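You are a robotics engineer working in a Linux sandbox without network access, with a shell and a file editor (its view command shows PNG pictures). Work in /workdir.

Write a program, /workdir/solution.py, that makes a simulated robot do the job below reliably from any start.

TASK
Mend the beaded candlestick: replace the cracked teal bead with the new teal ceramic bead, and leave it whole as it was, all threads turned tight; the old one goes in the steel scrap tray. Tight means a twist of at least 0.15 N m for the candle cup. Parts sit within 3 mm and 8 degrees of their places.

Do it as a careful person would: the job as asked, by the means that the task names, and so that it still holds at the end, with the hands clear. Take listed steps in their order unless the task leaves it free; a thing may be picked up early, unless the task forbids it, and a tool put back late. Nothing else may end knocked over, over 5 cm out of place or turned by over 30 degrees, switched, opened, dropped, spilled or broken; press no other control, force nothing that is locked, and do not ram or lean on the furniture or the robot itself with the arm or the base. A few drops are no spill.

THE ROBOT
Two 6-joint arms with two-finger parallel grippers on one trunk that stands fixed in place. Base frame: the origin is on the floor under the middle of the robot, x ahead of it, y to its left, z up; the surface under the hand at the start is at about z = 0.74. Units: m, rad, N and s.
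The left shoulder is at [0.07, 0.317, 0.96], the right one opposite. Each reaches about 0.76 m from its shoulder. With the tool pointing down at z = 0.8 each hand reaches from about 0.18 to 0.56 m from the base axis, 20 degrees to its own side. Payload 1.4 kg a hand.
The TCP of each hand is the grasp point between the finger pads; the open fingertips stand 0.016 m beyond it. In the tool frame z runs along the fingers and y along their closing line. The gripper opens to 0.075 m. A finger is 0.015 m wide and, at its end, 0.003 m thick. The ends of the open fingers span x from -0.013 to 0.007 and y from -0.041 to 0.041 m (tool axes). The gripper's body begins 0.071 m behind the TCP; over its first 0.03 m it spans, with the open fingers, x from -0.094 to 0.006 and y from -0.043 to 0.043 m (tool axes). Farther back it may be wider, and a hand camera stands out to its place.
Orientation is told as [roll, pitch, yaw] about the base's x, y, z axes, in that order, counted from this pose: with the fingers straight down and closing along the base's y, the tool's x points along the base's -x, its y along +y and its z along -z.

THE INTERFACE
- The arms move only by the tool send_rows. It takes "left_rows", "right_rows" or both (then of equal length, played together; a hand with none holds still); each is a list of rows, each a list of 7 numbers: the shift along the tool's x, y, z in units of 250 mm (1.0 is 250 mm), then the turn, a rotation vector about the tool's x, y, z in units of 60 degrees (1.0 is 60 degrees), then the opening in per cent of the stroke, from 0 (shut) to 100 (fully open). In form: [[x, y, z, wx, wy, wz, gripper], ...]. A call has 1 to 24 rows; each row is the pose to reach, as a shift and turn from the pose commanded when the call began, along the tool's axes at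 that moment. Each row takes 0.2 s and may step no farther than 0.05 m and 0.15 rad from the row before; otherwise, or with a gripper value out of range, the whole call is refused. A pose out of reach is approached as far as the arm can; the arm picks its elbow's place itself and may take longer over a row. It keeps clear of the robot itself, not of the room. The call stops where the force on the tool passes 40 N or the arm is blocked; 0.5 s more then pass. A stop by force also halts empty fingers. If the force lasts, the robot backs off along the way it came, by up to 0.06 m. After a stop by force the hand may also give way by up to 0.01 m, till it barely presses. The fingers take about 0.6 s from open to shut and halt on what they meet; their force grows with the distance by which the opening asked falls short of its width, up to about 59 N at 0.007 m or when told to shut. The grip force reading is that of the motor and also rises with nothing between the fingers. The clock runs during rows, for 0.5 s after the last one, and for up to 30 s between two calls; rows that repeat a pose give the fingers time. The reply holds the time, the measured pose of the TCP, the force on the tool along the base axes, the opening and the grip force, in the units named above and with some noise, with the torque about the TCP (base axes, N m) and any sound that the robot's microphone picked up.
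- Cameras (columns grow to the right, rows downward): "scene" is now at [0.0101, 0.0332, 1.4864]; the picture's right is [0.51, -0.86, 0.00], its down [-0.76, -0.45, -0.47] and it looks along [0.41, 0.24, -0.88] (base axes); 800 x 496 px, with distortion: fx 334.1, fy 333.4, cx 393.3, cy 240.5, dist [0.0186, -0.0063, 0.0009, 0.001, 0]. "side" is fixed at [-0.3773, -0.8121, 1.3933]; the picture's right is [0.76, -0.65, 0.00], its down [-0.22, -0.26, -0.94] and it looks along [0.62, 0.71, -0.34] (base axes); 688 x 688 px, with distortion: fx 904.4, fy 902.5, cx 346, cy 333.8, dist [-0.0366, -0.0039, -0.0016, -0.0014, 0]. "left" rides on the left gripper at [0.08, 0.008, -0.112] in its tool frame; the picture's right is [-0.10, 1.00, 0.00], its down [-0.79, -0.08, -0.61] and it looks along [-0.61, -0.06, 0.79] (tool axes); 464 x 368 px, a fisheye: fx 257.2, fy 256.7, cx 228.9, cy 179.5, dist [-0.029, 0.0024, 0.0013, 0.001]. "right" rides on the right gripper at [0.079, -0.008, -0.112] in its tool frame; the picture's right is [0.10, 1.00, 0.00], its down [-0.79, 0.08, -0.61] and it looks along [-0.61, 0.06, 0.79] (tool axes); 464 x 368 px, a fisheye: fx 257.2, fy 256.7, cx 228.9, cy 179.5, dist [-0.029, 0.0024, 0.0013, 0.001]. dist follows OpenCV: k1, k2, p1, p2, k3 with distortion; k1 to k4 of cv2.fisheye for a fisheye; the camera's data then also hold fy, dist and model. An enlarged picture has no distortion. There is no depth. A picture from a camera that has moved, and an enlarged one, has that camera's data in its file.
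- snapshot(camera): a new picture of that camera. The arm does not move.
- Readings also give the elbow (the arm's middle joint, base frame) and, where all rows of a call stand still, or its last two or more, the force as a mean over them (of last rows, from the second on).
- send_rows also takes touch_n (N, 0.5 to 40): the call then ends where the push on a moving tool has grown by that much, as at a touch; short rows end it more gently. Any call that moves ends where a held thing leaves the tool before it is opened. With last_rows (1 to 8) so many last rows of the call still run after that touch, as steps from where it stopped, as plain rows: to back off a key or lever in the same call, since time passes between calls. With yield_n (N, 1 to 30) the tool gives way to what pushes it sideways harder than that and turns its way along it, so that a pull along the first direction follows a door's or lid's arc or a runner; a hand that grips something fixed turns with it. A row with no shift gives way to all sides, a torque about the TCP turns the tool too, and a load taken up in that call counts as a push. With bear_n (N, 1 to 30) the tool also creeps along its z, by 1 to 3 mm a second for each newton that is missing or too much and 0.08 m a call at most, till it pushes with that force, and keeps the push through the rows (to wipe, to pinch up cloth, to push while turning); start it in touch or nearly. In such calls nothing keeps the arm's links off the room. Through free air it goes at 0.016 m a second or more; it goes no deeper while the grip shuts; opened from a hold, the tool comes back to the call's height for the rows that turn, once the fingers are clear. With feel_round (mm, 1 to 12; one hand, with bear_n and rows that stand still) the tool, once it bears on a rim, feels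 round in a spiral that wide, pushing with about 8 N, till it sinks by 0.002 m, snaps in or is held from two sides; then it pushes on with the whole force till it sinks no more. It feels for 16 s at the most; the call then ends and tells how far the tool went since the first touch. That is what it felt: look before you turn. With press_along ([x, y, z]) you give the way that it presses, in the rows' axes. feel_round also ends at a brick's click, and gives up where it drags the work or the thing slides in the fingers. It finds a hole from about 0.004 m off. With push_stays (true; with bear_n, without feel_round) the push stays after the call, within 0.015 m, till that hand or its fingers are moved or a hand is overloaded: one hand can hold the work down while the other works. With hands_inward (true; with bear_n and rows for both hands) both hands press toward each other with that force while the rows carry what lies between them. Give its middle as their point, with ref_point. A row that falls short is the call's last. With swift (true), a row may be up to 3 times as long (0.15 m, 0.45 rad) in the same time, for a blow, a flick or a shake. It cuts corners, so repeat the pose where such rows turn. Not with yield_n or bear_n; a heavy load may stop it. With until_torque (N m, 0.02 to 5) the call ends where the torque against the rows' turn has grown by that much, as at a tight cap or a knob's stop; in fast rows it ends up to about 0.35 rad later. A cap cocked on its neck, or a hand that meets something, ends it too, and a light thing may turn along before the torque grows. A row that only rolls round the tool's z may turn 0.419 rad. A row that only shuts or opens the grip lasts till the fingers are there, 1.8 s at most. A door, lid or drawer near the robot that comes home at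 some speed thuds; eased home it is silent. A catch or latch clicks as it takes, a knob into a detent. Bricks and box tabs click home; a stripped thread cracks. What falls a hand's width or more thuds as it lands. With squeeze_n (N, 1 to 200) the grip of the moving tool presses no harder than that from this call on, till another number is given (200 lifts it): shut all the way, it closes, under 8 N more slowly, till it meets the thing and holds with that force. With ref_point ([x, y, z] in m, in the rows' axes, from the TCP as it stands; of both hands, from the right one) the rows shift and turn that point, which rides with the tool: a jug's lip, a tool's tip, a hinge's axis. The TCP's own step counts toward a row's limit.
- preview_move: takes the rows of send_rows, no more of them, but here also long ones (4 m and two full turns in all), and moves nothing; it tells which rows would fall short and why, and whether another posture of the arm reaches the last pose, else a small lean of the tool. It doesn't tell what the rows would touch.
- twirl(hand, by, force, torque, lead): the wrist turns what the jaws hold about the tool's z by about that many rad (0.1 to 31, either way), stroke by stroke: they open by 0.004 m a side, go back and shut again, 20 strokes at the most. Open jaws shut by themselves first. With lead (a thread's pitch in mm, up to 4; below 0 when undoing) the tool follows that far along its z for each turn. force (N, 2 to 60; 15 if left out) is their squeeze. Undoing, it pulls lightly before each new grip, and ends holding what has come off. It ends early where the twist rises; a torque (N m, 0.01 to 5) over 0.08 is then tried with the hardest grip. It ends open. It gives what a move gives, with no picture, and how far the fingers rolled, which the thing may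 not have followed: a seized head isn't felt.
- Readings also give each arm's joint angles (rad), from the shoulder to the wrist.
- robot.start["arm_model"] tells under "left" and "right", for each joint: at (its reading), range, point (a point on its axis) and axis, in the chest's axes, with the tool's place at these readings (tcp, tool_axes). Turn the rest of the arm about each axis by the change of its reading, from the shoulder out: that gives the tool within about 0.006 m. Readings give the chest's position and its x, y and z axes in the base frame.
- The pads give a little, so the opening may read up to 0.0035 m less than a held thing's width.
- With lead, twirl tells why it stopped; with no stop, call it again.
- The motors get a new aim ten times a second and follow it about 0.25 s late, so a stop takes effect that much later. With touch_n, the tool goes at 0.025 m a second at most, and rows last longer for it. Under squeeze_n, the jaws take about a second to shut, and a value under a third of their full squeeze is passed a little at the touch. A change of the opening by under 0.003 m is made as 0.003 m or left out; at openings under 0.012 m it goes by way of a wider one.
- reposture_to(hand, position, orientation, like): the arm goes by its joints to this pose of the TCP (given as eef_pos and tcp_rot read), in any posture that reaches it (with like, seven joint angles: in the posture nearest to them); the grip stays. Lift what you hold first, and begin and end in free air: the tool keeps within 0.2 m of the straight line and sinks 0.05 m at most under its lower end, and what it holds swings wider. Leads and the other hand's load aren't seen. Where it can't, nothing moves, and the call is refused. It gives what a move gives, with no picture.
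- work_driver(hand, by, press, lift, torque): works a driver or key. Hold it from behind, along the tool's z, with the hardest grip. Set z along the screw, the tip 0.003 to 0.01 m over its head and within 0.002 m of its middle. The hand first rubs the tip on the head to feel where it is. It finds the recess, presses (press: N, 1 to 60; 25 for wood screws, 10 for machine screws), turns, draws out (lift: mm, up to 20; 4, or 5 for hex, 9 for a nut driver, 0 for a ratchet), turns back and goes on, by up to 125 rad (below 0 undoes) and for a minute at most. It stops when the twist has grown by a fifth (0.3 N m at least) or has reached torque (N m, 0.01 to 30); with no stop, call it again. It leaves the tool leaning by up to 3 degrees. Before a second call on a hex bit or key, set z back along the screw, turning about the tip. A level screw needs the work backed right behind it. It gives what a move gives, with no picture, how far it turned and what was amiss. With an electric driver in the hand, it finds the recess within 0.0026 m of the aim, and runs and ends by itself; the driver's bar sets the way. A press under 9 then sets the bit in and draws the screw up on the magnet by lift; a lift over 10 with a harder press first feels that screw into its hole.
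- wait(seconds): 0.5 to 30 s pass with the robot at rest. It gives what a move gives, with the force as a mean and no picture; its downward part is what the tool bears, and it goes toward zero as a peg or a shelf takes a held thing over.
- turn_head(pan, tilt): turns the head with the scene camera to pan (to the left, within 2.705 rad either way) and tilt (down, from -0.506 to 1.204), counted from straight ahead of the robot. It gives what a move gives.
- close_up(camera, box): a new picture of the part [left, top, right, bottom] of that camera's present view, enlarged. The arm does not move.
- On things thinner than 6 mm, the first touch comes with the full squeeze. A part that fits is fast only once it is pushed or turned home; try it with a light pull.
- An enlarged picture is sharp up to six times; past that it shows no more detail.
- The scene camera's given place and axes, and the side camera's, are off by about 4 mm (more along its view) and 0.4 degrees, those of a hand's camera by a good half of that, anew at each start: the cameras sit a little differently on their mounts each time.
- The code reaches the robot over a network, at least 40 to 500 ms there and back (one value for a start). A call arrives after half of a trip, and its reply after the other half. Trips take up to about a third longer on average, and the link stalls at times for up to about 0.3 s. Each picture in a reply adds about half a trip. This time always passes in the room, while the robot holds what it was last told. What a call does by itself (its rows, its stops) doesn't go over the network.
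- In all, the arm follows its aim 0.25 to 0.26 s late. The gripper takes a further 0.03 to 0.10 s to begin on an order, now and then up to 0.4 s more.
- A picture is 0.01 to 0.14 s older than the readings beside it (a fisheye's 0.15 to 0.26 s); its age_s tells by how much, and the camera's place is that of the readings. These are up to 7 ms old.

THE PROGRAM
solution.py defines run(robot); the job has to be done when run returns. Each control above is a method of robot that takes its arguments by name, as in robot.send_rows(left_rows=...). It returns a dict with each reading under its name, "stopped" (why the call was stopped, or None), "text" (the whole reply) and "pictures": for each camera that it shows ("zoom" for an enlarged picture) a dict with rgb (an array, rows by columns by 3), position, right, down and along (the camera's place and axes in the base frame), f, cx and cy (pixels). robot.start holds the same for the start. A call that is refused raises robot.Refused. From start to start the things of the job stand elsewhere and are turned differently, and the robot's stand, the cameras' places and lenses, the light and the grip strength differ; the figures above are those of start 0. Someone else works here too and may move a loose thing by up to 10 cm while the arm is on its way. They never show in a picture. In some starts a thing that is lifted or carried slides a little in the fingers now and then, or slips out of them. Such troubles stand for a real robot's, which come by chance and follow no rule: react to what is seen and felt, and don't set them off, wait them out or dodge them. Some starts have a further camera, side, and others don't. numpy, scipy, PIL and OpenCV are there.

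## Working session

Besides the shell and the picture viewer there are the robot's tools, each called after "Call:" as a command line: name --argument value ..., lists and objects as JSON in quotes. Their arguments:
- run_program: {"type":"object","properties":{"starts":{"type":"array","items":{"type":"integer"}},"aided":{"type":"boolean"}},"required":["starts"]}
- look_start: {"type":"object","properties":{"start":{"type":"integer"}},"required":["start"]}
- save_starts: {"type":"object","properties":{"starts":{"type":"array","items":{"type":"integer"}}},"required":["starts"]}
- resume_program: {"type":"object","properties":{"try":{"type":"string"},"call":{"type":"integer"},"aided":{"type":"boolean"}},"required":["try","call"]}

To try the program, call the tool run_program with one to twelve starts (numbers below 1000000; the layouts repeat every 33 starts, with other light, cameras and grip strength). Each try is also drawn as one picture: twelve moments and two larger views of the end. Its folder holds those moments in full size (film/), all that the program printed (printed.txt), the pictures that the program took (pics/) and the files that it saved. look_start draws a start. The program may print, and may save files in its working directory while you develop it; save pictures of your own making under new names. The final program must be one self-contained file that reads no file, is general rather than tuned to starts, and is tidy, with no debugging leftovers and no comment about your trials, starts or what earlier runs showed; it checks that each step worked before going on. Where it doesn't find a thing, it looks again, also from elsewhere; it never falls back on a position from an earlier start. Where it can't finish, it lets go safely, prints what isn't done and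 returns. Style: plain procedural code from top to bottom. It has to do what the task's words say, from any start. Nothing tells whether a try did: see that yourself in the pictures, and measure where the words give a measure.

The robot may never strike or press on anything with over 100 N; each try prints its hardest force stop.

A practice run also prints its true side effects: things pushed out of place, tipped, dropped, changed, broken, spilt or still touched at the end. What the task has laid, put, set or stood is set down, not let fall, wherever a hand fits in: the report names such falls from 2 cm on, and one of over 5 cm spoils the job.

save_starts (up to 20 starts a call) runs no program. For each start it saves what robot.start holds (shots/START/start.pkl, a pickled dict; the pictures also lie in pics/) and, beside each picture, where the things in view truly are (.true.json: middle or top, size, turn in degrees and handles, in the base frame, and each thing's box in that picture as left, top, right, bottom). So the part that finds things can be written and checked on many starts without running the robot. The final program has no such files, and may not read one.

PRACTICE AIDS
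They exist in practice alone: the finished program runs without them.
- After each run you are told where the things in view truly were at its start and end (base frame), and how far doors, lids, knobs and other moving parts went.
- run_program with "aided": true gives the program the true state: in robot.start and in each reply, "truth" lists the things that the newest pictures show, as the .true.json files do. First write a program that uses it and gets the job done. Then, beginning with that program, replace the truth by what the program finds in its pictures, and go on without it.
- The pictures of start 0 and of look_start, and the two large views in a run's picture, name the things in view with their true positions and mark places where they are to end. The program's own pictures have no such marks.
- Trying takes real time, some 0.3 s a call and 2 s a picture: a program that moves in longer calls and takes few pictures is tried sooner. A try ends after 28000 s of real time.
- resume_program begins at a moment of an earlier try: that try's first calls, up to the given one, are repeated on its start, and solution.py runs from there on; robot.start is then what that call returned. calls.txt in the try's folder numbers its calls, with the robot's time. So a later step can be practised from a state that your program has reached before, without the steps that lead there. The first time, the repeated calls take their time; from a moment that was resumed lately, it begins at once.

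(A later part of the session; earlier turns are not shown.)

```bash
cd /workdir; cat dev/src/5_steps.py
```

```text
# ---------------------------------------------------------------- picking and placing

def open_gap(name):
    return min(PARTS[name].width + 0.018, STROKE)


def loose_grip(job, name, spot, axes):
    """The TCP's place and the opening for taking a loose part. One that lies is taken at its waist."""
    if name not in job.lying:
        return grip_point(spot, PARTS[name].tip, axes), open_gap(name)
    part_axes = job.lying[name]
    waist = base_place(name, spot, part_axes) + part_axes[:, 2] * PARTS[name].waist
    return grip_point(spot, waist[2] - spot[2] - 0.01, axes), width_across(name, part_axes, axes) + 0.016


def pick_up(arm, name, axes):
    """Take a part from the table, homing in on it with the hand's camera.

    Returns False if it rests otherwise than was thought, so that the grip has to be planned anew.
    """
    job, shape = arm.job, part_shape(name)
    spot, part_axes = job.loose[name], job.lying.get(name, np.eye(3))
    dbg.log('== pick', name, arm.name, np.round(spot * 1000), np.round(yaw_and_lean(axes), 2), np.round(part_axes[:, 2], 2))  #DEV
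    take_turn(arm)
    tcp, gap = loose_grip(job, name, spot, axes)
    travel(arm, tcp + UP * HOVER, axes, gap)
    if arm.tips is None:
        find_fingertips(arm)
    rise = 0.002 if arm.sightings else 0.008
    found = fit_resting(hand_zoom(arm, extent(shape, spot), 0.025), name, spot, 0.025, rise)
    found = found or fit_resting(hand_zoom(arm, extent(shape, spot), 0.03), name, spot, 0.03, 0.008)
    if found is None:
        job.lost, job.in_vain = name, job.in_vain + [spot]
        raise Mishap(f"the {name} part is not where it was")
    note_part(job, name, found)
    dbg.log('   at', np.round(spot_of(name, found) * 1000, 1), np.round(found.axes[:, 2], 2))  #DEV
    if tilt_of(name, job.lying.get(name, np.eye(3))[:, 2] @ part_axes) > 0.25 or apart(job.loose[name], spot) > 0.025:
        return False
    tcp = loose_grip(job, name, spot_of(name, found), axes)[0]
    if apart(tcp, pose(arm)[0]) > 0.004:
        move(arm, np.r_[tcp[:2], pose(arm)[0][2]], axes)
    settle(arm, tcp + UP * 0.012, axes, 0.004)
    pic = hand_zoom(arm, extent(shape, found.place, found.axes), 0.006)
    found = fit(pic, shape, found.place, found.axes, reach=0.006, rise=rise, tilt=0.03)
    dbg.log('   at', np.round(spot_of(name, found) * 1000, 1), np.round(found.axes[:, 2], 2))  #DEV
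    if not is_part(pic, name, found, 0.33):
        raise Mishap(f"the {name} part is not where it was")
    settle(arm, loose_grip(job, name, spot_of(name, found), axes)[0], axes, 0.0015)
    shut(arm, name, found.place, found.axes if name in job.lying else np.eye(3))
    del job.loose[name]
    return True


def set_down(arm, place, axes):
    """Lower the held part onto a place until it bears there, and let it go."""
    job, name = arm.job, arm.held
    dbg.log('== set', name, arm.name, np.round(place * 1000), np.round(yaw_and_lean(axes), 2))  #DEV
    travel(arm, grip_point(place, PARTS[name].tip, axes) + UP * HOVER, axes)
    see_held(arm, hand_zoom(arm, held_extent(arm), 0.012))
    points = held_extent(arm)
    lowest = min(points[:, 2].min(), extent(finger_shape(arm.width), *pose(arm))[:, 2].min() - 0.001)
    goal = pose(arm)[0] + place - np.r_[points.mean(0)[:2], lowest]
    move(arm, goal + UP * 0.008, axes, 0.015)
    move(arm, goal - UP * 0.001, axes, 0.004)
    job.loose[name], job.lying[name] = place, axes @ arm.grasp[1]
    if tilt_of(name, job.lying[name][:, 2]) < (STANDING if name == "cup" else 0.8):
        del job.lying[name]
    release(arm, arm.width + 0.012)
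    move(arm, goal + UP * 0.05, axes, 0.015)


def tilts_left(name, held_axis):
    """For each lean of the hand, the tilt of a part that has this axis in the tool frame."""
    return np.array([tilt_of(name, facing(0.0, lean) @ held_axis) for lean in SWINGS])


def put_by(arm, taker):
    """Stand the held part as upright as may be on a free place where the taker's upright hand can have it."""
    job, name = arm.job, arm.held
    part, onward = PARTS[name], job.tray[0] if name == "old" else job.stick

    def cost(places):
        distance = polar(taker, places)[1]
        awkward = np.maximum(0, distance - 0.41) + np.maximum(0, 0.28 - distance) + np.maximum(0, 0.28 - places[:, 0])
        crowding = sum(np.maximum(0, 0.1 - apart(places, other)) for other in job.loose.values())
        hemmed = np.maximum(0, 0.08 - room_at(job, places))
        way = (apart(places, pose(arm)[0]) + apart(places, onward)) / 2
        usable = (apart(places, job.stick) > 0.11) & (distance < 0.47) & (places[:, 0] > 0.23)
        usable &= polar(arm, places)[1] < 0.6
        return np.where(usable, way + 3 * crowding + 2 * awkward + 2 * hemmed, np.inf)

    places = free_places(job, part.radius, cost)
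    for k in np.argsort(tilts_left(name, arm.grasp[1][:, 2]) + 0.1 * np.abs(SWINGS))[:4]:
        for place in places:
            axes = best_grip(arm, [place], part.tip, arm.width + 0.012, leans=[SWINGS[k]])
            if axes is not None and best_grip(taker, [place], part.tip, open_gap(name)) is not None:
                return set_down(arm, place, axes)
    raise Stuck(f"there is no room to set the {name} part down")


def bring(taker, name):
    """Take a part that lies on its side, or is out of the taker's upright reach, and stand it on a better place."""
    job, plans = taker.job, []
    spot, axis = job.loose[name], job.lying.get(name, np.eye(3))[:, 2]
    for arm in job.arms:
        bearing, twists = polar(arm, spot)[0], TWISTS
        if abs(axis[2]) < 0.94:
            twists = np.arctan2(axis[1], axis[0]) - bearing + np.arange(-4, 5) * np.pi / 2
        for axes in [facing(bearing + twist, lean) for twist in twists if abs(twist) < 1.75 for lean in SWINGS]:
            yaw, lean = yaw_and_lean(axes)
            cost = (tilts_left(name, axes.T @ axis).min() + 0.2 * abs(lean) + 0.02 * abs(yaw - bearing)
                    + 0.15 * (arm is not job.worker) + 0.3 * times_failed(job, spot, axes))
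            plans.append((cost, arm, axes))
    columns = obstacles(job, name)
    for least in (0.005, -0.005):
        for _, arm, axes in sorted(plans, key=lambda plan: plan[0]):
            tcp, gap = loose_grip(job, name, spot, axes)
            if room_for(arm, columns, tcp, axes, gap) > least:
                if pick_up(arm, name, axes):
                    put_by(arm, taker)
                return
    raise Stuck(f"no hand reaches the {name} part")


def fetch(arm, name):
    """Take a loose part with the hand upright, or else bring that a step nearer. Returns whether it is held."""
    job = arm.job
    axes = None if name in job.lying else best_grip(arm, [job.loose[name]], PARTS[name].tip, open_gap(name), name)
    if axes is None:
        bring(arm, name)
        return False
    return pick_up(arm, name, axes)


def tray_place(arm):
    """A place in the tray and tool axes with which this arm gets the old bead there, or None."""
    middle, tray_axes = arm.job.tray
    toward = tray_axes.T @ np.r_[arm.points[0, :2] - middle[:2], 0]
    for room, leans in (([0, 0, 0], LEANS[:4]), ([0.02, 0.012, 0], LEANS), ([0, 0, 0], LEANS[4:])):
        place = middle + tray_axes @ np.clip(toward, np.negative(room), room) + UP * 0.002
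        axes = best_grip(arm, [place], PARTS["old"].tip, PARTS["old"].width + 0.012, "old", leans)
        if axes is not None:
            return place, axes
    return None


def tray_arm(job):
    """The arm that takes the old bead to the tray. It keeps that task for as long as it reaches there."""
    for arm in sorted(job.arms, key=lambda arm: arm is not (job.carrier or job.worker)):
        if tray_place(arm):
            job.carrier = arm
            return arm
    raise Stuck("no hand reaches the tray")


def put_in_tray(arm):
    """Set the held bead down in the tray, or where the other arm can take it there."""
    job = arm.job
    if tray_arm(job) is arm:
        place, axes = tray_place(arm)
        travel(arm, *way_up(arm, grip_point(place, PARTS["old"].tip, axes), axes)[1])
        if not spot_tray(job, look_down(job, arm)):
            raise Mishap("the tray is not where it was")
    if tray_arm(job) is arm:
        set_down(arm, *tray_place(arm))
    else:
        put_by(arm, tray_arm(job))


# ---------------------------------------------------------------- the whole candlestick

def shift_stick(arm, goal):
    """Carry the whole candlestick by its cup, just clear of the table."""
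    job, cup_base = arm.job, seat(arm.job.stack[:-1])
    dbg.log('== shift stick', np.round(job.stick * 1000), np.round(goal * 1000))  #DEV
    tip = cup_base + PARTS["cup"].tip
    axes = best_grip(arm, [job.stick, goal], tip, open_gap("cup"), "stick", LEANS)
    if axes is None:
        raise Stuck("the hand does not reach the candlestick")
    take_turn(arm)
    travel(arm, grip_point(job.stick, tip, axes) + UP * 0.04, axes, STROKE)
    if arm.tips is None:
        find_fingertips(arm)
    for height in (0.012, 0.0):
        found = look_at_whole_stick(arm)[1]
        cup = found.place + found.axes[:, 2] * cup_base
        job.stick = cup - UP * cup_base
        settle(arm, grip_point(job.stick, tip, axes) + UP * height, axes, 0.004 if height else 0.0015)
    shut(arm, "cup", cup)
    job.home = job.stick if job.home is None else job.home
    start, shift = pose(arm)[0], np.r_[(goal - job.stick)[:2], 0]
    move(arm, start + UP * 0.02, axes, 0.005)
    sag, sagging = pose(arm)[0] - start - UP * 0.02, pose(arm)[1]
    move(arm, start + shift + UP * 0.01, axes, 0.01)
    move(arm, start + shift, axes, 0.003)
    move(arm, start + shift + sag, sagging, 0.003)   # the arm springs back as the table takes the weight
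    job.stick = job.stick + shift
    release(arm, STROKE)
    move(arm, start + shift + UP * 0.04, axes, 0.015)
    found = look_at_whole_stick(arm)[1]
    job.stick = found.place + (found.axes[:, 2] - UP) * cup_base


def bring_near(arm):
    """Bring the candlestick to where the upright hand can work over it."""
    job = arm.job

    def cost(places):
        distance = polar(arm, places)[1]
        crowding = sum(np.maximum(0, 0.13 - apart(places, other)) for other in job.loose.values())
        usable = (distance < WORK_RADIUS - 0.012) & (distance > 0.27) & (places[:, 0] > 0.26)
        return np.where(usable, apart(places, job.stick) + crowding, np.inf)

    columns = obstacles(job, "stick")
    for place in free_places(job, 0.05, cost, "stick"):
        way = np.linspace(job.stick, place, 12)[3:]
        if (apart(way[:, None], columns) - columns[:, 2]).min() > 0.06:
            return shift_stick(arm, place)
    raise Stuck("there is no room for the candlestick within reach")


def learn_arm(arm):
    """Calibrate the arm on the candlestick, seen with the wrist rolled three ways, and tie it to the map there."""
    job, mapped = arm.job, arm.job.stick
    take_turn(arm)
    arm.offsets, arm.sightings = np.zeros(6), []
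    for twist in (0.0, 1.1, -1.1):
        travel(arm, job.stick + UP * 0.215, over_rod(arm, twist + 0.6 * spare_twist(job)), STROKE)
        if arm.tips is None:
            find_fingertips(arm)
        pic, found = look_at_whole_stick(arm)
        point = found.place + 0.12 * found.axes[:, 2] - pic["position"]
        arm.sightings.append((read_pose(arm), camera_axes(pic) @ point, camera_axes(pic) @ found.axes[:, 2]))
        job.stick, misfit = calibrate(arm)
    if arm.tips is None or misfit > 2:
        arm.tips = None
        raise Mishap("the views of the candlestick do not agree")
    arm.shift = np.clip(mapped - job.stick, -0.02, 0.02) * [1, 1, 0]
    job.stick, job.table, job.learnt = job.stick + arm.shift, job.stick[2], True


# ---------------------------------------------------------------- on the rod

def over_rod(arm, twist):
    """Tool axes for work on the rod."""
    return facing(polar(arm, arm.job.stick)[0] + twist)


def spare_twist(job):
    """A wrist roll that changes with each mishap at the candlestick, so that the next try has another view."""
    return (0.0, 0.5, -0.5)[sum(apart(place, job.stick) < 0.03 for place, _ in job.shunned) % 3]


def see_top_part(arm, name, height, reach=0.008):
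    """Look at the candlestick and at the part whose base is at about this height on its rod."""
    job = arm.job
    stick = extent(stick_shape([]), job.stick)
    pic = hand_zoom(arm, np.r_[stick, extent(part_shape(name), job.stick + UP * height)], reach)
    foot = see_stick(arm, pic, reach, raised(PARTS[name].solids, height))
    found = fit(pic, part_shape(name), foot + UP * height, reach=0.005, tilt=0.01)
    dbg.log('   top', name, np.round((found.place - foot) * 1000, 2), 'expected %.1f' % (height * 1000))  #DEV
    is_there = apart(found.place, foot) < 0.004 and abs(found.place[2] - foot[2] - height) < 0.005
    return found.place if is_part(pic, name, found) and is_there else None


def see_cup(arm, reach=0.008):
    """The cup's place on the rod. Its height over the foot's base is noted."""
    place = see_top_part(arm, "cup", arm.job.cup_height, reach)
    if place is None:
        raise Mishap("the cup is not on the rod")
    arm.job.cup_height = place[2] - arm.job.stick[2]
    return place


def twist_to(arm, tcp, twist, rise=0.0, step=0.2, **options):
    """Roll the hand about the upright through tcp. Returns whether it was stopped early."""
    start, end = yaw_and_lean(pose(arm)[1])[0], polar(arm, tcp)[0] + twist
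    count = int(np.clip(np.ceil(abs(end - start) / step), 1, 24))
    end = start + np.clip(end - start, -count * step, count * step)
    stopped = play(arm, [(tcp + UP * rise * k / count, facing(start + (end - start) * k / count))
                         for k in range(1, count + 1)], **options)
    if "bear_n" in options and not stopped:
        play(arm, [pose(arm)] * 5, bear_n=1)
    return stopped


def regrip_cup(arm, twist):
    """Let the cup go, roll the wrist back and take it anew. Returns the cup's height on the rod."""
    job, tip = arm.job, PARTS["cup"].tip
    if arm.held:
        release(arm, open_gap("cup"))
        clear = grip_point(job.stick + UP * job.cup_height, tip + 0.004, FINGERS_DOWN)
        move(arm, clear)
        twist_to(arm, clear, twist, step=0.3, swift=True)
    else:
        take_turn(arm)
        travel(arm, job.stick + UP * CRUISE, over_rod(arm, twist), STROKE)
        move(arm, grip_point(see_cup(arm, 0.025), tip + 0.004, FINGERS_DOWN), over_rod(arm, twist), 0.015)
    place = see_cup(arm)
    settle(arm, grip_point(place, tip, FINGERS_DOWN), over_rod(arm, twist), 0.002)
    shut(arm, "cup", place)
    return job.cup_height


def unscrew_cup(arm):
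    """Undo the cup stroke by stroke until it lifts off. While it is tight, the foot is pressed onto the table."""
    lead, heights = PITCH * HALF_TWIST / np.pi, []
    for _ in range(24):
        heights.append(regrip_cup(arm, -HALF_TWIST))
        if heights[-1] > THREAD_START - 0.0001 and lifts_off(arm, heights[-1]):
            return
        loose = heights[-1] > heights[0] + 0.0002 or heights[-1] > THREAD_START - 0.004
        dbg.log('unscrew', len(heights), '%.2f' % (heights[-1] * 1000), loose)  #DEV
        stopped = twist_to(arm, pose(arm)[0], HALF_TWIST, lead, **({"until_torque": 0.08} if loose else {"bear_n": 15}))
        stalled = loose and len(heights) > 1 and heights[-1] < heights[-2] + 0.2 * lead
        if (stopped or stalled or heights[-1] + lead > THREAD_START - 0.0001) and lifts_off(arm, heights[-1] + lead):
            return
    raise Stuck("the cup does not come off")


def lifts_off(arm, height):
    """Try the cup with a light pull. If the foot would come along, set it back without a push to the side."""
    start = pose(arm)[0]
    move(arm, start + UP * 0.007, step=0.003)
    went = pose(arm)[0] - start
    if went[2] > 0.002 and ROD_TOP + see_over_rod(arm)[2] > height + 0.0015:
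        return True
    move(arm, pose(arm)[0] + np.r_[went[:2], -0.007], step=0.003)
    return False


def grip_on_rod(arm, name):
    """Take the top bead of the stack, low ones so high up that the rod stays clear of the palm."""
    job, axes = arm.job, over_rod(arm, spare_twist(arm.job))
    height = seat(job.stack[:-1])
    tip = max(PARTS[name].tip, ROD_TOP - PALM - FINGERTIP - height + 0.001)
    take_turn(arm)
    travel(arm, job.stick + UP * 0.19, axes, open_gap(name))
    for reach, above in ((0.025, 0.012), (0.006, 0.0)):
        place = see_top_part(arm, name, height, reach)
        if place is None:
            raise Mishap(f"the {name} part is not on the rod")
        place[2] = job.stick[2] + height
        if apart(place, pose(arm)[0]) > 0.004:
            move(arm, np.r_[place[:2], pose(arm)[0][2]], axes)
        settle(arm, grip_point(place, tip, axes) + UP * above, axes, 0.004 if above else 0.0015)
    shut(arm, name, place)


def take_off(arm):
    """Take the top part off the rod: the old bead to the tray, the others to a place near by."""
    job, name = arm.job, arm.job.stack[-1]
    dbg.log('== take off', name)  #DEV
    if name == "cup":
        unscrew_cup(arm)
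    else:
        grip_on_rod(arm, name)
    job.stack.pop()
    move(arm, np.r_[pose(arm)[0][:2], job.table + CRUISE - 0.005], step=0.012)
    if name == "old":
        put_in_tray(arm)
    else:
        put_by(arm, arm)


def see_over_rod(arm):
    """How far the held part's base is from the top of the rod."""
    job = arm.job
    pic = hand_zoom(arm, np.r_[extent(stick_shape([]), job.stick), held_extent(arm)], 0.015)
    found = see_held(arm, pic)
    if found is None or found.axes[2, 2] < np.cos(0.1):
        raise Mishap(f"the {arm.held} part does not sit straight in the fingers")
    grown = [s + [0.003, 0] for s in PARTS[arm.held].solids]
    foot = see_stick(arm, pic, 0.022, raised(grown, found.place[2] - job.stick[2]))
    dbg.log('   over', np.round((found.place - foot - UP * ROD_TOP) * 1000, 1))  #DEV
    return found.place - foot - UP * ROD_TOP


def onto_rod(arm, axes, depth):
    """Line the held part up over the rod and lower it by so much onto it."""
    job = arm.job
    travel(arm, job.stick + UP * (ROD_TOP + 0.016) - axes @ arm.grasp[0], axes)
    for nudge in (0.0, 0.0, 0.0015, -0.0015):
        aim = axes[:, 0] * nudge + UP * 0.006
        for _ in range(4):
            miss = see_over_rod(arm) - aim
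            if np.linalg.norm(miss[:2]) < 0.001 and abs(miss[2]) < 0.011:
                break
            move(arm, pose(arm)[0] - miss, axes)
            miss = np.zeros(3)
        hover = pose(arm)[0] - miss
        move(arm, hover - UP * (0.006 + depth), axes, 0.003)
        miss = see_over_rod(arm)
        if miss[2] < -0.003 and np.linalg.norm(miss[:2]) < 0.004:
            return miss
        move(arm, hover + UP * 0.003, axes)
    raise Mishap(f"the {arm.held} part does not go onto the rod")


def put_on(arm):
    """Lower the held part down the rod to its seat. The cup stays in the hand, on its thread."""
    job, name = arm.job, arm.held
    dbg.log('== put on', name)  #DEV
    if name == "cup":
        onto_rod(arm, over_rod(arm, HALF_TWIST), ROD_TOP - THREAD_START + 0.001)
        job.stack.append(name)
        job.cup_height = THREAD_START
        return
    axes, height = over_rod(arm, spare_twist(job)), seat(job.stack)
    miss = onto_rod(arm, axes, 0.008)
    goal = pose(arm)[0] - miss + UP * (height - ROD_TOP)
    goal[2] = max(goal[2], job.stick[2] + ROD_TOP - PALM)
    move(arm, goal + UP * 0.004, axes, 0.012)
    move(arm, goal, axes, 0.004)
    job.lost, job.loose[name] = name, job.stick
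    release(arm, arm.width + 0.012)
    move(arm, np.r_[goal[:2], job.table + 0.19], axes, 0.02)
    if not found_on_rod(arm):
        raise Mishap(f"the {name} part has not come to its seat")


def found_on_rod(arm):
    """Look whether the part that last left the fingers sits on the rod, and if so add it to the stack."""
    job, name = arm.job, arm.job.lost
    height = THREAD_START if name == "cup" else seat(job.stack)
    if see_top_part(arm, name, height, 0.015) is None:
        return False
    job.stack.append(name)
    del job.loose[name]
    job.lost, job.cup_height = None, THREAD_START
    return True


def screw_tight(arm):
    """Run the cup down its thread, and tighten it while pressing the foot onto the table."""
    job, lead = arm.job, PITCH * HALF_TWIST / np.pi
    home, heights = seat(job.stack[:-1]), []
    for _ in range(30):
        heights.append(job.cup_height if arm.held and not heights else regrip_cup(arm, HALF_TWIST))
        dbg.log('screw', len(heights), '%.2f' % (heights[-1] * 1000))  #DEV
        if len(heights) > 5 and heights[-1] > heights[-5] - lead:
            break
        tcp = pose(arm)[0]
        if heights[-1] > home + lead + 0.0007:
            twist_to(arm, tcp, -HALF_TWIST, -lead - 0.0005, until_torque=0.15)
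        elif twist_to(arm, tcp, -HALF_TWIST, -lead, 0.1, until_torque=TIGHT, bear_n=20) and is_tight(arm, home):
            job.tight = True
            release(arm, open_gap("cup"))
            move(arm, job.stick + UP * CRUISE, step=0.015)
            return
    raise Mishap("the cup does not run down its thread and get tight")


def is_tight(arm, home):
    """With a new grip, a tight cup at its seat stops a slow turn almost at once."""
    height = regrip_cup(arm, 0.6)
    start = yaw_and_lean(pose(arm)[1])[0]  #DEV
    stopped = twist_to(arm, pose(arm)[0], -0.6, step=0.05, until_torque=TIGHT - 0.05, bear_n=20)
    dbg.log('tight?', '%.2f' % (height * 1000), stopped, 'turned %.2f' % (start - yaw_and_lean(pose(arm)[1])[0]))  #DEV
    return stopped and abs(height - home) < 0.0012


# ---------------------------------------------------------------- the job

def empty_hand(arm):
    """Get the hand off the candlestick, and stand what it holds on the table."""
    job = arm.job
    if arm.held == "cup" and "cup" in job.stack:
        move(arm, np.r_[pose(arm)[0][:2], job.table + job.cup_height + arm.grasp[0][2]], step=0.004)
        release(arm, STROKE)
    if job.stick is not None and apart(pose(arm)[0], job.stick) < 0.03:
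        move(arm, np.r_[pose(arm)[0][:2], max(pose(arm)[0][2], job.table + CRUISE)], step=0.012)
    if arm.held:
        put_by(arm, arm)


def take_stock(job):
    """At the start and after a mishap: empty the hands, and look afresh where everything is."""
    for arm in job.arms:
        empty_hand(arm)
    if job.lost and apart(job.loose[job.lost], job.stick) < 0.05:
        take_turn(job.worker)
        travel(job.worker, job.stick + UP * CRUISE, over_rod(job.worker, spare_twist(job)), STROKE)
        found_on_rod(job.worker)
    find_things(job)
    if not job.learnt and job.home is None:
        job.worker = min(job.arms, key=lambda arm: polar(arm, job.stick)[1])
    job.unsure = False


def next_step(job):
    """Do what the state of the job calls for."""
    arm = job.worker
    if job.unsure:
        take_stock(job)
    elif job.stack == BROKEN and polar(arm, job.stick)[1] > WORK_RADIUS + 0.012 * job.learnt:
        bring_near(arm)
    elif not job.learnt:
        learn_arm(arm)
    elif "old" in job.stack:
        take_off(arm)
    elif not scrapped(job):
        arm = tray_arm(job)
        if fetch(arm, "old"):
            put_in_tray(arm)
    elif job.stack != MENDED:
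        if fetch(arm, MENDED[len(job.stack)]):
            put_on(arm)
    elif not job.tight:
        screw_tight(arm)
        dbg.measure_twist(job, arm, globals())  #DEV
    elif job.home is not None:
        if apart(job.stick, job.home) > 0.015:
            shift_stick(arm, np.r_[job.home[:2], job.table])
        job.home = None
    else:
        find_things(job)
        job.done = scrapped(job)


def give_up(job, reason):
    """Set down what is held, take the hands away, and tell what is left to do."""
    for arm in job.arms:
        for step in (empty_hand, tuck):
            try:
                step(arm)
            except (Mishap, Stuck) as trouble:
                print(f"The {arm.name} hand could not get clear: {trouble}.")
    left = ["the cracked bead is not in the tray"] * (not scrapped(job))
    left += ["the candlestick is not rebuilt with the new bead"] * (job.stack != MENDED)
    left += ["the cup is not tight"] * (not job.tight)
    print(f"Not done, because {reason}: {', '.join(left) or 'the last check is open'}.")
    dbg.log('!! STUCK', reason)  #DEV


def run(robot):
    job, mishaps = new_job(robot), 0
    dbg.begin(job, globals())  #DEV
    for _ in range(MOST_STEPS):
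        try:
            next_step(job)
        except Stuck as trouble:
            return give_up(job, trouble)
        except Mishap as mishap:
            dbg.log('!! MISHAP', mishap)  #DEV
            mishaps += 1
            if mishaps > MOST_MISHAPS:
                return give_up(job, mishap)
            print(f"Looking again, because {mishap}.")
            job.unsure, job.shunned = True, job.shunned + ([job.aim] if job.aim else [])
        if job.done:
            return print("Done: the new bead is on, the cup is tight and the cracked bead is in the tray.")
    return give_up(job, "it takes too many steps")
```

```bash
cd /workdir; cat dev/dbg.py; ls runs/029_start52 runs/029_start52/* | head -40
```

```text
"""Development logging only."""
import numpy as np, cv2, os, sys, pickle, time
cv2.setNumThreads(1)
LIVE=os.path.exists('.link')
LOG=open('log.txt','w') if LIVE else sys.stdout
FITS=open('fits.pkl','wb') if LIVE else None
np.set_printoptions(suppress=True,linewidth=200,precision=4)
N=dict(calls=0,pics=0,t=0,last={},fit=0); T0=time.time(); KEEP=[]
def log(*a): print(*a,file=LOG,flush=True)
def called(job,control,reply):
    if time.time()-T0>4500 or reply.get('t',0)>3000: log('WATCHDOG'); raise SystemExit('watchdog')
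    N['calls']+=1; N['t']=reply.get('t',0); N['pics']+=len(reply.get('pictures') or {})
    for p in (reply.get('pictures') or {}).values(): p['call']=N['calls']
    if reply.get('pictures'):
        for t in reply.get('truth') or []:
            if 'centre' not in t: continue
            k=t['name']+(' hi' if t['name']=='brass spacer' and not 0.79<t['centre'][2]<0.796 else ''); v=(np.array(t['centre']),t['tilt'],t['yaw']); o=N['last'].get(k)
            if o is None or np.linalg.norm(v[0]-o[0])>0.006 or abs(v[1]-o[1])>2 or (k in('candlestick foot','candle cup') and abs(v[2]-o[2])>4):
                log('      TRUE',k,v[0],'tilt',v[1],'yaw',v[2]); N['last'][k]=v
def moved(arm,now,goal,reply,options):
    p,R=now; n=arm.name; extra=[l for l in reply['text'].split('\n') if not l.startswith(('left','right','chest','head','t:','stopped','truth'))]
    log('    #%d t%.0f %s p%s e%s a%.1f y%.0f F%s Tz%.2f g%.1f/%.0f %s %s %s'%(N['calls'],N['t'],n[0],np.round(p*1000,1),np.round((p-goal[0])*1000,1),np.degrees(np.linalg.norm(R[:,2]-goal[1][:,2])),np.degrees(np.arctan2(-R[0,1],R[1,1])),np.round(reply[n+'_wrist_force']).astype(int),reply[n+'_wrist_torque'][2],reply[n+'_finger_gap']*1000,reply[n+'_finger_force'],options or '',(reply['stopped'] or '')[:300],extra or ''))
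    if np.linalg.norm(p-goal[0])>0.015: log('  TEXT',[l for l in reply['text'].split('\n') if not l.startswith(('left_','right_','chest','head','t:','truth'))])
def fitted(pic,shape,guess,guess_axes,found,pixels,worth,reach,rise,tilt):
    rec=dict(call=pic.get('call'),pic={k:v for k,v in pic.items() if isinstance(k,str) and k!='rgb'},shape=shape,guess=guess,guess_axes=guess_axes,place=found.place,axes=found.axes,score=found.score,pixels=pixels.astype(np.float32),worth=worth.astype(np.float32),reach=reach,rise=rise,tilt=tilt)
    if FITS: pickle.dump(rec,FITS); FITS.flush()
    else: KEEP.append(rec)
def rested(name,fits,holes,merits):
    k=np.argsort(merits)[::-1][:4]
    log('   rests',name,' | '.join('%s s%.2f h%.2f'%(np.round(fits[i].axes[:,2],2),fits[i].score,holes[i]) for i in k),'|| up s%.2f h%.2f'%(fits[0].score,holes[0]))
DROPS={}
def begin(job,g):
    """development only: let go of parts in the air to practise the recovery"""
    if not DROPS: return
    travel=g['travel']; left=dict(DROPS); g['MOST_MISHAPS']=30; g['MOST_STEPS']=120
    def dropping(arm,tcp,axes,gap=None):
        if arm.held and left.get(arm.held,0)>0 and g['apart'](tcp,job.stick)>0.05 and g['pose'](arm)[0][2]>job.table+0.15:
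            left[arm.held]-=1; p,R=g['pose'](arm); rng=np.random.default_rng(int(job.now['t']*10))
            d=np.r_[(tcp-p)[:2],0]; d*=min(1,0.13/np.linalg.norm(d)); y=g['yaw_and_lean'](R)[0]
            g['move'](arm,p+d,g['facing'](y,rng.uniform(.1,.5)),0.02)
            g['move'](arm,p+d-[0,0,rng.uniform(.03,.1)],None,0.02)
            log('   (test drop)'); g['play'](arm,[g['pose'](arm)]*3,[.075]*3); g['play'](arm,[g['pose'](arm)]*5,[0.]*5)
        return travel(arm,tcp,axes,gap)
    g['travel']=dropping
def surveyed(job,v):
    bench=job.bench.room>0; o=v.top.copy(); o[~bench]=o[~bench]//2+np.uint8([0,0,100]); o[bench&~v.wood]=o[bench&~v.wood]//2+np.uint8([127,0,127])
    for x,y,h in job.bench.tall: cv2.circle(o,(int(round((y+.7)/.0025)),int(round((x-.15)/.0025))),1,(255,int(255*(1-h/.27)),0),-1)
    N['map']=o[::-1,::-1]
    if LIVE: cv2.imwrite('map%d.png'%N['calls'],np.r_[v.top[::-1,::-1],o[::-1,::-1]][...,::-1]); log('survey real %.0f cpu %.0f'%(time.time()-T0,time.process_time()))
def aftermath(job,g):
    try:
        for a in job.arms: g['call'](job,'snapshot',camera=a.name)
        if not any(a.held for a in job.arms): g['survey'](job)
    except Exception as e: log('aftermath',e)

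MEASURE=False
def measure_twist(job,arm,g):
    if not MEASURE: return
    h=g['regrip_cup'](arm,-0.3); tcp=g['pose'](arm)[0]; T=[]
    g['play'](arm,[g['pose'](arm)]*8,bear_n=18)
    for k in range(14):
        p,R=g['pose'](arm); y=g['yaw_and_lean'](R)[0]
        r=g['call'](job,'send_rows',**{arm.name+'_rows':[[0,0,0,0,0,-0.07,0]]*3}); T.append((round(np.degrees(g['yaw_and_lean'](g['pose'](arm)[1])[0]),1),r[arm.name+'_wrist_torque'][2],r[arm.name+'_wrist_force'][2]))
    log('UNDO',' '.join('%.0f:%.2f(%.0f)'%t for t in T))
    g['play'](arm,[g['pose'](arm)]*5,bear_n=1)
    g['release'](arm,0.047); g['move'](arm,job.stick+g['UP']*0.21)
    g['screw_tight'](arm)
runs/029_start52/calls.txt
runs/029_start52/film.png
runs/029_start52/fits.pkl
runs/029_start52/log.txt
runs/029_start52/map153.png
runs/029_start52/map186.png
runs/029_start52/map398.png
runs/029_start52/map4.png
runs/029_start52/printed.txt
runs/029_start52/solution.py

runs/029_start52:
calls.txt
film
film.png
fits.pkl
log.txt
map153.png
map186.png
map398.png
map4.png
pics
printed.txt
solution.py

runs/029_start52/film:
00_0s.png
01_34s.png
02_77s.png
03_107s.png
04_159s.png
05_235s.png
06_322s.png
07_411s.png
08_565s.png
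09_665s.png
10_734s.png
11_786s.png

runs/029_start52/pics:
```

```bash
cd /workdir; cat runs/029_start52/printed.txt; grep -a -n -E "==|MISHAP|spot |TRUE.*(teal|bead)|STUCK" runs/029_start52/log.txt | grep -a -v -E "TRUE (red|white|blue)" | cut -c1-200 | head -120
```

```text
Looking again, because the old part slipped out of the fingers.
Looking again, because the new part slipped out of the fingers.
Not done, because the old part is nowhere to be seen: the last check is open.
6:      TRUE teal ceramic bead [0.257 0.333 0.755] tilt 0 yaw 47.0
11:      TRUE cracked teal bead [0.411 0.251 0.814] tilt 0 yaw -39.0
13:spot stick [410.6 248.3 737.4] 0.58 0.68 3
14:spot tray [436.2 -53.5 740. ] 90.0 1.00
17:spot new [258. 333. 740.] 1 [255.6 330.9 739. ]
31:== take off cup
162:== set cup left [435. 140. 739.] [0.4 0. ]
171:== take off white
184:== set white left [330. 170. 739.] [-0.85  0.  ]
193:== take off red
206:== set red left [450. 350. 739.] [0.13 0.  ]
215:== take off spacer
228:== set spacer left [360. 350. 739.] [0.17 0.  ]
237:== take off old
252:!! MISHAP the old part slipped out of the fingers
260:spot stick [410.9 248.3 736.8] 0.61 0.66 1
261:spot tray [436.3 -53.5 739.1] 90.0 1.00
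264:spot new [256. 331. 740.] 1 [255.6 330.9 739. ]
267:spot cup [435. 140. 739.] 1 [434.5 141.7 738.5]
270:spot white [330. 170. 739.] 1 [328.6 170.9 739.1]
273:spot red [450. 350. 739.] 1 [450.6 349.5 738.7]
276:spot spacer [360. 350. 739.] 1 [360.4 348.9 739.1]
277:== take off old
290:      TRUE cracked teal bead [0.359 0.023 0.931] tilt 16 yaw -80.0
291:spot tray [436.7 -56.  739.1] 90.0 0.94
292:== set old left [437. -56. 741.] [-0.36  0.3 ]
294:      TRUE cracked teal bead [ 0.44  -0.052  0.805] tilt 17 yaw -81.0
302:== pick new left [256. 331. 739.] [1.36 0.  ] [0. 0. 1.]
305:      TRUE cracked teal bead [ 0.445 -0.052  0.759] tilt 0 yaw -79.0
314:== put on new
318:!! MISHAP the new part slipped out of the fingers
320:      TRUE teal ceramic bead [0.218 0.341 0.015] tilt 180 yaw 92.0
322:spot stick [410.6 248.1 737.2] 0.57 0.65 1
323:spot tray [436.3 -53.5 739.1] 90.0 1.00
326:spot cup [434. 142. 739.] 1 [434.4 141.6 738.5]
329:spot white [329. 171. 739.] 1 [328.6 170.9 739.1]
332:spot red [451. 350. 739.] 1 [450.6 349.5 738.7]
335:spot spacer [360. 349. 739.] 1 [360.4 348.9 739.1]
338:spot old [437. -56. 741.] 1 [442.2 -54.3 741.6]
341:spot new [254. 331. 739.] 1 None
344:spot new [254. 331. 739.] 1 None
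347:spot new [254. 331. 739.] 1 None
355:spot new [451. -18. 739.] 3 [439.2 -29.9 749.6]
356:== pick new right [439. -30. 739.] [1.42 0.  ] [0. 0. 1.]
369:== set new right [360.  65. 739.] [0.88 0.  ]
371:      TRUE cracked teal bead [0.367 0.054 0.814] tilt 3 yaw -110.0
378:== pick new left [360.  65. 739.] [-1.06  0.  ] [0. 0. 1.]
383:      TRUE cracked teal bead [0.366 0.053 0.755] tilt 0 yaw -111.0
393:== put on new
396:      TRUE cracked teal bead [0.411 0.252 0.926] tilt 1 yaw -87.0
402:      TRUE cracked teal bead [0.41  0.251 0.916] tilt 1 yaw -87.0
408:      TRUE cracked teal bead [0.41  0.251 0.902] tilt 1 yaw -87.0
417:      TRUE cracked teal bead [0.411 0.25  0.814] tilt 0 yaw -87.0
421:== pick spacer left [360. 349. 739.] [0.16 0.  ] [0. 0. 1.]
431:== put on spacer
452:== pick red left [451. 350. 739.] [0.13 0.  ] [0. 0. 1.]
462:== put on red
483:== pick white left [329. 171. 739.] [-0.45  0.  ] [0. 0. 1.]
493:== put on white
525:== pick cup left [434. 142. 739.] [0.4 0. ] [0. 0. 1.]
535:== put on cup
694:spot stick [410.2 248.5 736.9] 0.58 0.64 3
695:spot tray [436.3 -53.5 739.1] 90.0 1.00
698:spot old [442. -54. 739.] 1 None
701:spot old [442. -54. 739.] 1 None
704:spot old [442. -54. 739.] 1 None
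707:spot old [442. -54. 739.] 1 None
710:spot old [442. -54. 739.] 1 None
713:spot old [442. -54. 739.] 1 None
717:spot old [442. -54. 739.] 1 None
720:spot old [442. -54. 739.] 1 None
724:spot old [442. -54. 739.] 1 None
727:spot old [442. -54. 739.] 1 None
733:spot old [442. -54. 739.] 1 None
736:spot old [542. 273. 739.] 2 None
739:spot old [442. -54. 739.] 2 None
743:spot old [442. -54. 739.] 1 None
746:spot old [556. 295. 739.] 3 None
749:spot old [570. 288. 739.] 3 None
752:spot old [442. -54. 739.] 3 None
756:spot old [442. -54. 739.] 1 None
759:spot old [442. -54. 739.] 1 None
761:!! STUCK the old part is nowhere to be seen
```

View /workdir/runs/029_start52/film.png

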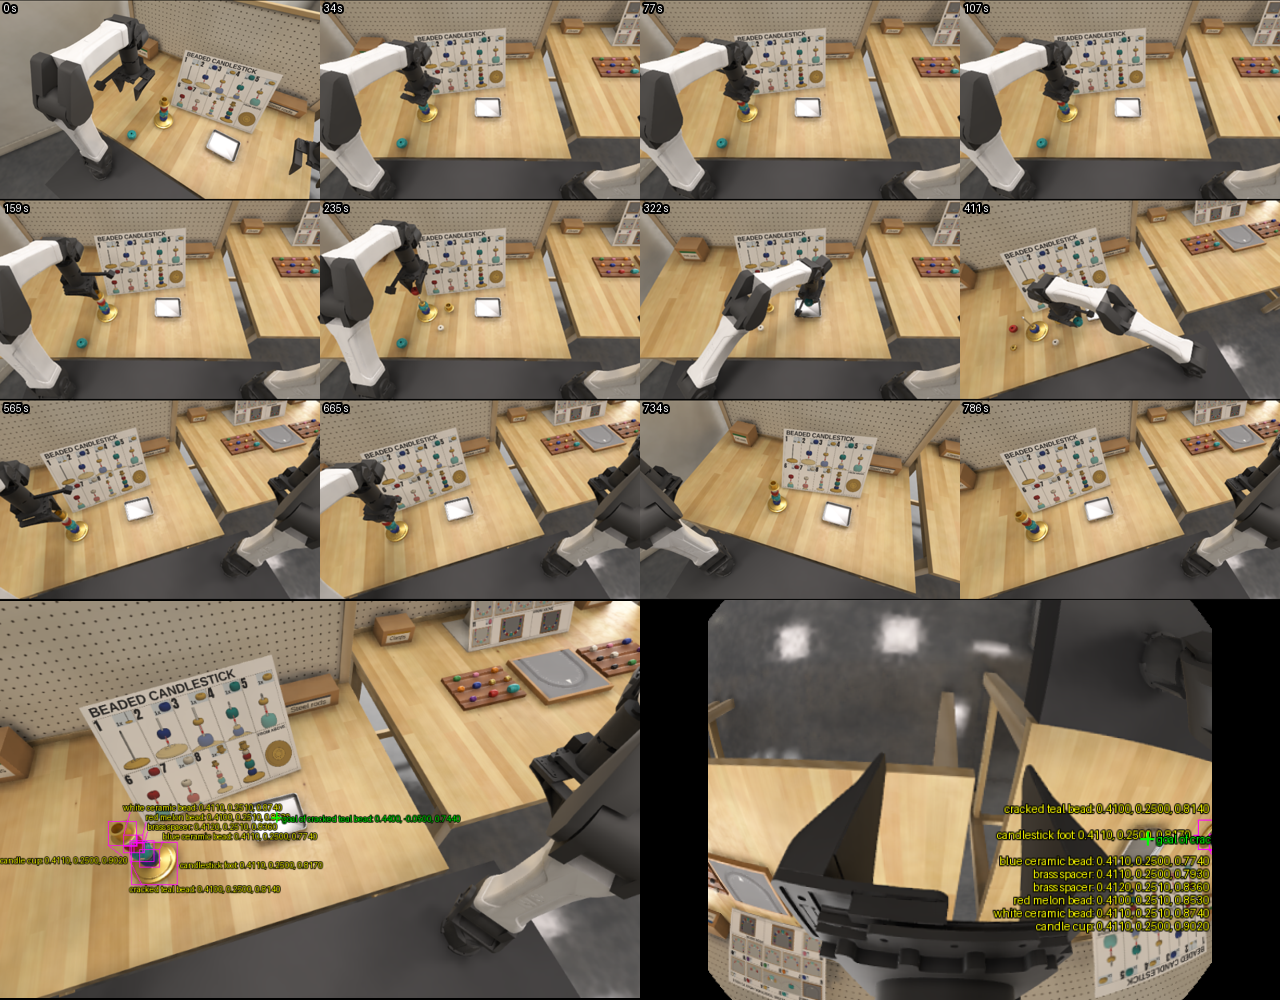

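```bash
cd /workdir; sed -n '237,256p;300,322p;349,368p' runs/029_start52/log.txt | cut -c1-330
```

```text
== take off old
    #140 t270 l p[410.  247.5 930.1] e[-0.1 -0.6  0.9] a0.3 y-9 F[0 0 1] Tz-0.01 g61.1/0   
      TRUE brass spacer hi [0.362 0.352 0.746] tilt 0 yaw -20.0
   stick [410.1 248.5 739.1] 0.68
   top old [-0.18 -0.08 59.03] expected 59.0
   is old score 0.75 colour 0.93
    #142 t272 l p[410.6 248.4 845.7] e[ 0.7 -0.1  1.1] a0.2 y-8 F[0 0 2] Tz-0.01 g61.1/0   
   stick [410.3 247.8 739.1] 0.65
   top old [ 0.07 -0.02 58.84] expected 59.0
   is old score 0.71 colour 0.98
    #144 t274 l p[410.3 248.2 832. ] e[-0.   0.5 -0.6] a0.2 y-9 F[ 2 -1  1] Tz0.00 g61.1/0   
    #145 t276 l p[410.4 248.6 831.8] e[ 0.1  0.4 -0.2] a0.1 y-8 F[-1  0  2] Tz-0.02 g41.8/36 {'squeeze_n': 40}  
    #146 t278 l p[409.8 248.  888.5] e[ -0.6  -0.6 -55.5] a0.1 y-8 F[1 0 0] Tz0.06 g5.6/54  stopped in row 6 (left hand): the held thing left the tool; the commanded pose is now the measured one 
  TEXT ["left joints allow a turn about the tool's z of: [2.094, -2.094]", 'stopped in row 6 (left hand): the held thing left the tool; the commanded pose is now the measured one']
    #147 t280 l p[409.8 248.  888.4] e[ 0.   0.  -0.1] a0.0 y-8 F[0 0 0] Tz0.02 g61.4/0   
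!! MISHAP the old part slipped out of the fingers
    #148 t281 l p[409.6 248.  948. ] e[-0.2  0.  -1. ] a0.2 y-8 F[ 0 -1 -1] Tz-0.03 g61.4/0   
    #149 t283 l p[410.4 248.6 949.8] e[0.1 0.8 0.8] a0.1 y20 F[5 0 1] Tz-0.06 g75.1/0   
   stick [410.2 248.8 739. ] 0.66
   top old [-0.68 -0.46 59.9 ] expected 59.0
    #173 t327 l p[432.4 -54.9 783.4] e[-0.4 -0.9  2.1] a0.1 y-21 F[-1  0  1] Tz0.01 g54.8/0   
    #174 t328 l p[431.7 -52.1 818.3] e[-0.1  1.9 -9.5] a0.3 y-21 F[-1  1 -1] Tz-0.01 g54.8/0   
== pick new left [256. 331. 739.] [1.36 0.  ] [0. 0. 1.]
    #175 t334 l p[253.8 330.4 852. ] e[-1.9 -0.5  0.4] a0.4 y78 F[1 1 2] Tz0.02 g60.7/0   
    #176 t335 l p[255.7 329.6 821.5] e[ 0.1 -1.2 -0.1] a0.3 y78 F[1 0 0] Tz-0.02 g60.7/0   
      TRUE cracked teal bead [ 0.445 -0.052  0.759] tilt 0 yaw -79.0
   rests new [-0. -0.  1.] s0.72 h0.50 | [-0.    0.88 -0.48] s0.55 h0.00 | [-0.01  0.91 -0.42] s0.55 h0.00 | [-0.01  0.91 -0.42] s0.54 h0.00 || up s0.72 h0.50
   is new score 0.72 colour 1.00
   at [255.4 330.7 738.6] [-0. -0.  1.]
    #178 t337 l p[256.7 330.9 773.3] e[1.3 0.2 0.1] a0.2 y78 F[-1  0  1] Tz0.02 g60.7/0   
   at [255.4 330.9 738. ] [ 0.   -0.01  1.  ]
   is new score 0.61 colour 0.99
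    #180 t339 l p[254.9 331.  759.6] e[-0.5  0.1 -0.9] a0.1 y78 F[ 3  0 -3] Tz0.04 g60.7/0   
    #181 t341 l p[255.2 331.3 759.5] e[ 0.3  0.3 -0.1] a0.1 y78 F[ 0 -1  0] Tz-0.01 g42.2/33 {'squeeze_n': 40}  
== put on new
    #182 t343 l p[253.9 330.6 891.1] e[-156.5   82.9  -39.2] a0.1 y78 F[-1  0 -1] Tz0.01 g16.3/0  stopped in row 7 (left hand): the held thing left the tool; the commanded pose is now the measured one ['heard: thud']
  TEXT ["left joints allow a turn about the tool's z of: [3.316, -0.873]", 'heard: thud', 'stopped in row 7 (left hand): the held thing left the tool; the commanded pose is now the measured one']
    #183 t345 l p[253.8 330.9 891.3] e[-0.1  0.3  0.2] a0.1 y78 F[2 0 0] Tz-0.01 g61.4/0   
!! MISHAP the new part slipped out of the fingers
    #184 t349 l p[ 150.8  529.9 1000. ] e[ 0.8 -0.   0.9] a0.3 y0 F[-1  1 -1] Tz0.04 g61.4/0   
      TRUE teal ceramic bead [0.218 0.341 0.015] tilt 180 yaw 92.0
survey real 566 cpu 16
spot stick [410.6 248.1 737.2] 0.57 0.65 1
    #202 t376 l p[379.3 218.3 980.4] e[-0.4  0.   1.3] a0.2 y-15 F[0 0 0] Tz0.03 g75.1/0   
    #204 t379 l p[379.7 381.3 978.9] e[-0.1 -0.3 -0.1] a0.2 y14 F[1 0 0] Tz0.05 g75.1/0   
    #206 t383 l p[150.  530.6 998.8] e[ 0.   0.7 -0.3] a0.1 y0 F[0 2 0] Tz0.01 g75.1/0   
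    #207 t388 r p[311.9 -87.  980.3] e[-0.5  0.5  1.2] a0.4 y40 F[-1  0  0] Tz0.00 g75.1/0   
   rests new [ 0. -0.  1.] s0.64 h0.50 | [ 0.71  0.64 -0.29] s0.58 h0.00 | [ 0.69  0.68 -0.27] s0.56 h0.00 | [ 0.77  0.56 -0.29] s0.55 h0.00 || up s0.64 h0.50
   is new score 0.64 colour 0.98
spot new [451. -18. 739.] 3 [439.2 -29.9 749.6]
== pick new right [439. -30. 739.] [1.42 0.  ] [0. 0. 1.]
    #210 t394 r p[438.8 -30.2 820.7] e[-0.4 -0.3 -0.9] a0.3 y81 F[0 0 1] Tz0.00 g61.1/0   
tips [ 1.  -0.3 -2.6] 0.78
calib [0. 0. 0. 0. 0. 0.] [-1.   0.3  2.5] [-0.    0.01 -0.  ] [410.6 248.1 739.1] rms 0.21
   rests new [ 0. -0.  1.] s0.60 h0.50 | [ 0.37  0.8  -0.48] s0.50 h0.00 | [ 0.38  0.83 -0.42] s0.48 h0.00 | [-0.55  0.72 -0.43] s0.47 h0.02 || up s0.60 h0.50
   is new score 0.60 colour 0.98
   at [442.7 -40.7 740.1] [ 0. -0.  1.]
    #213 t401 r p[442.6 -41.2 819.6] e[-0.1 -0.5 -1.1] a0.4 y81 F[6 4 0] Tz-0.04 g61.1/0   
    #214 t402 r p[443.2 -40.8 775.8] e[ 0.5 -0.1  1.2] a0.3 y81 F[3 3 0] Tz0.02 g61.1/0   
   at [442.7 -45.  742.2] [ 0. -0.  1.]
   is new score 0.53 colour 0.97
    #216 t404 r p[442.5 -45.  763.4] e[-0.2  0.  -1.3] a0.2 y81 F[1 1 1] Tz-0.04 g61.1/0   
    #217 t406 r p[443.2 -44.1 763.9] e[0.7 0.9 0.5] a0.3 y81 F[-2 -1  0] Tz0.00 g41.1/33 {'squeeze_n': 40}  
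```

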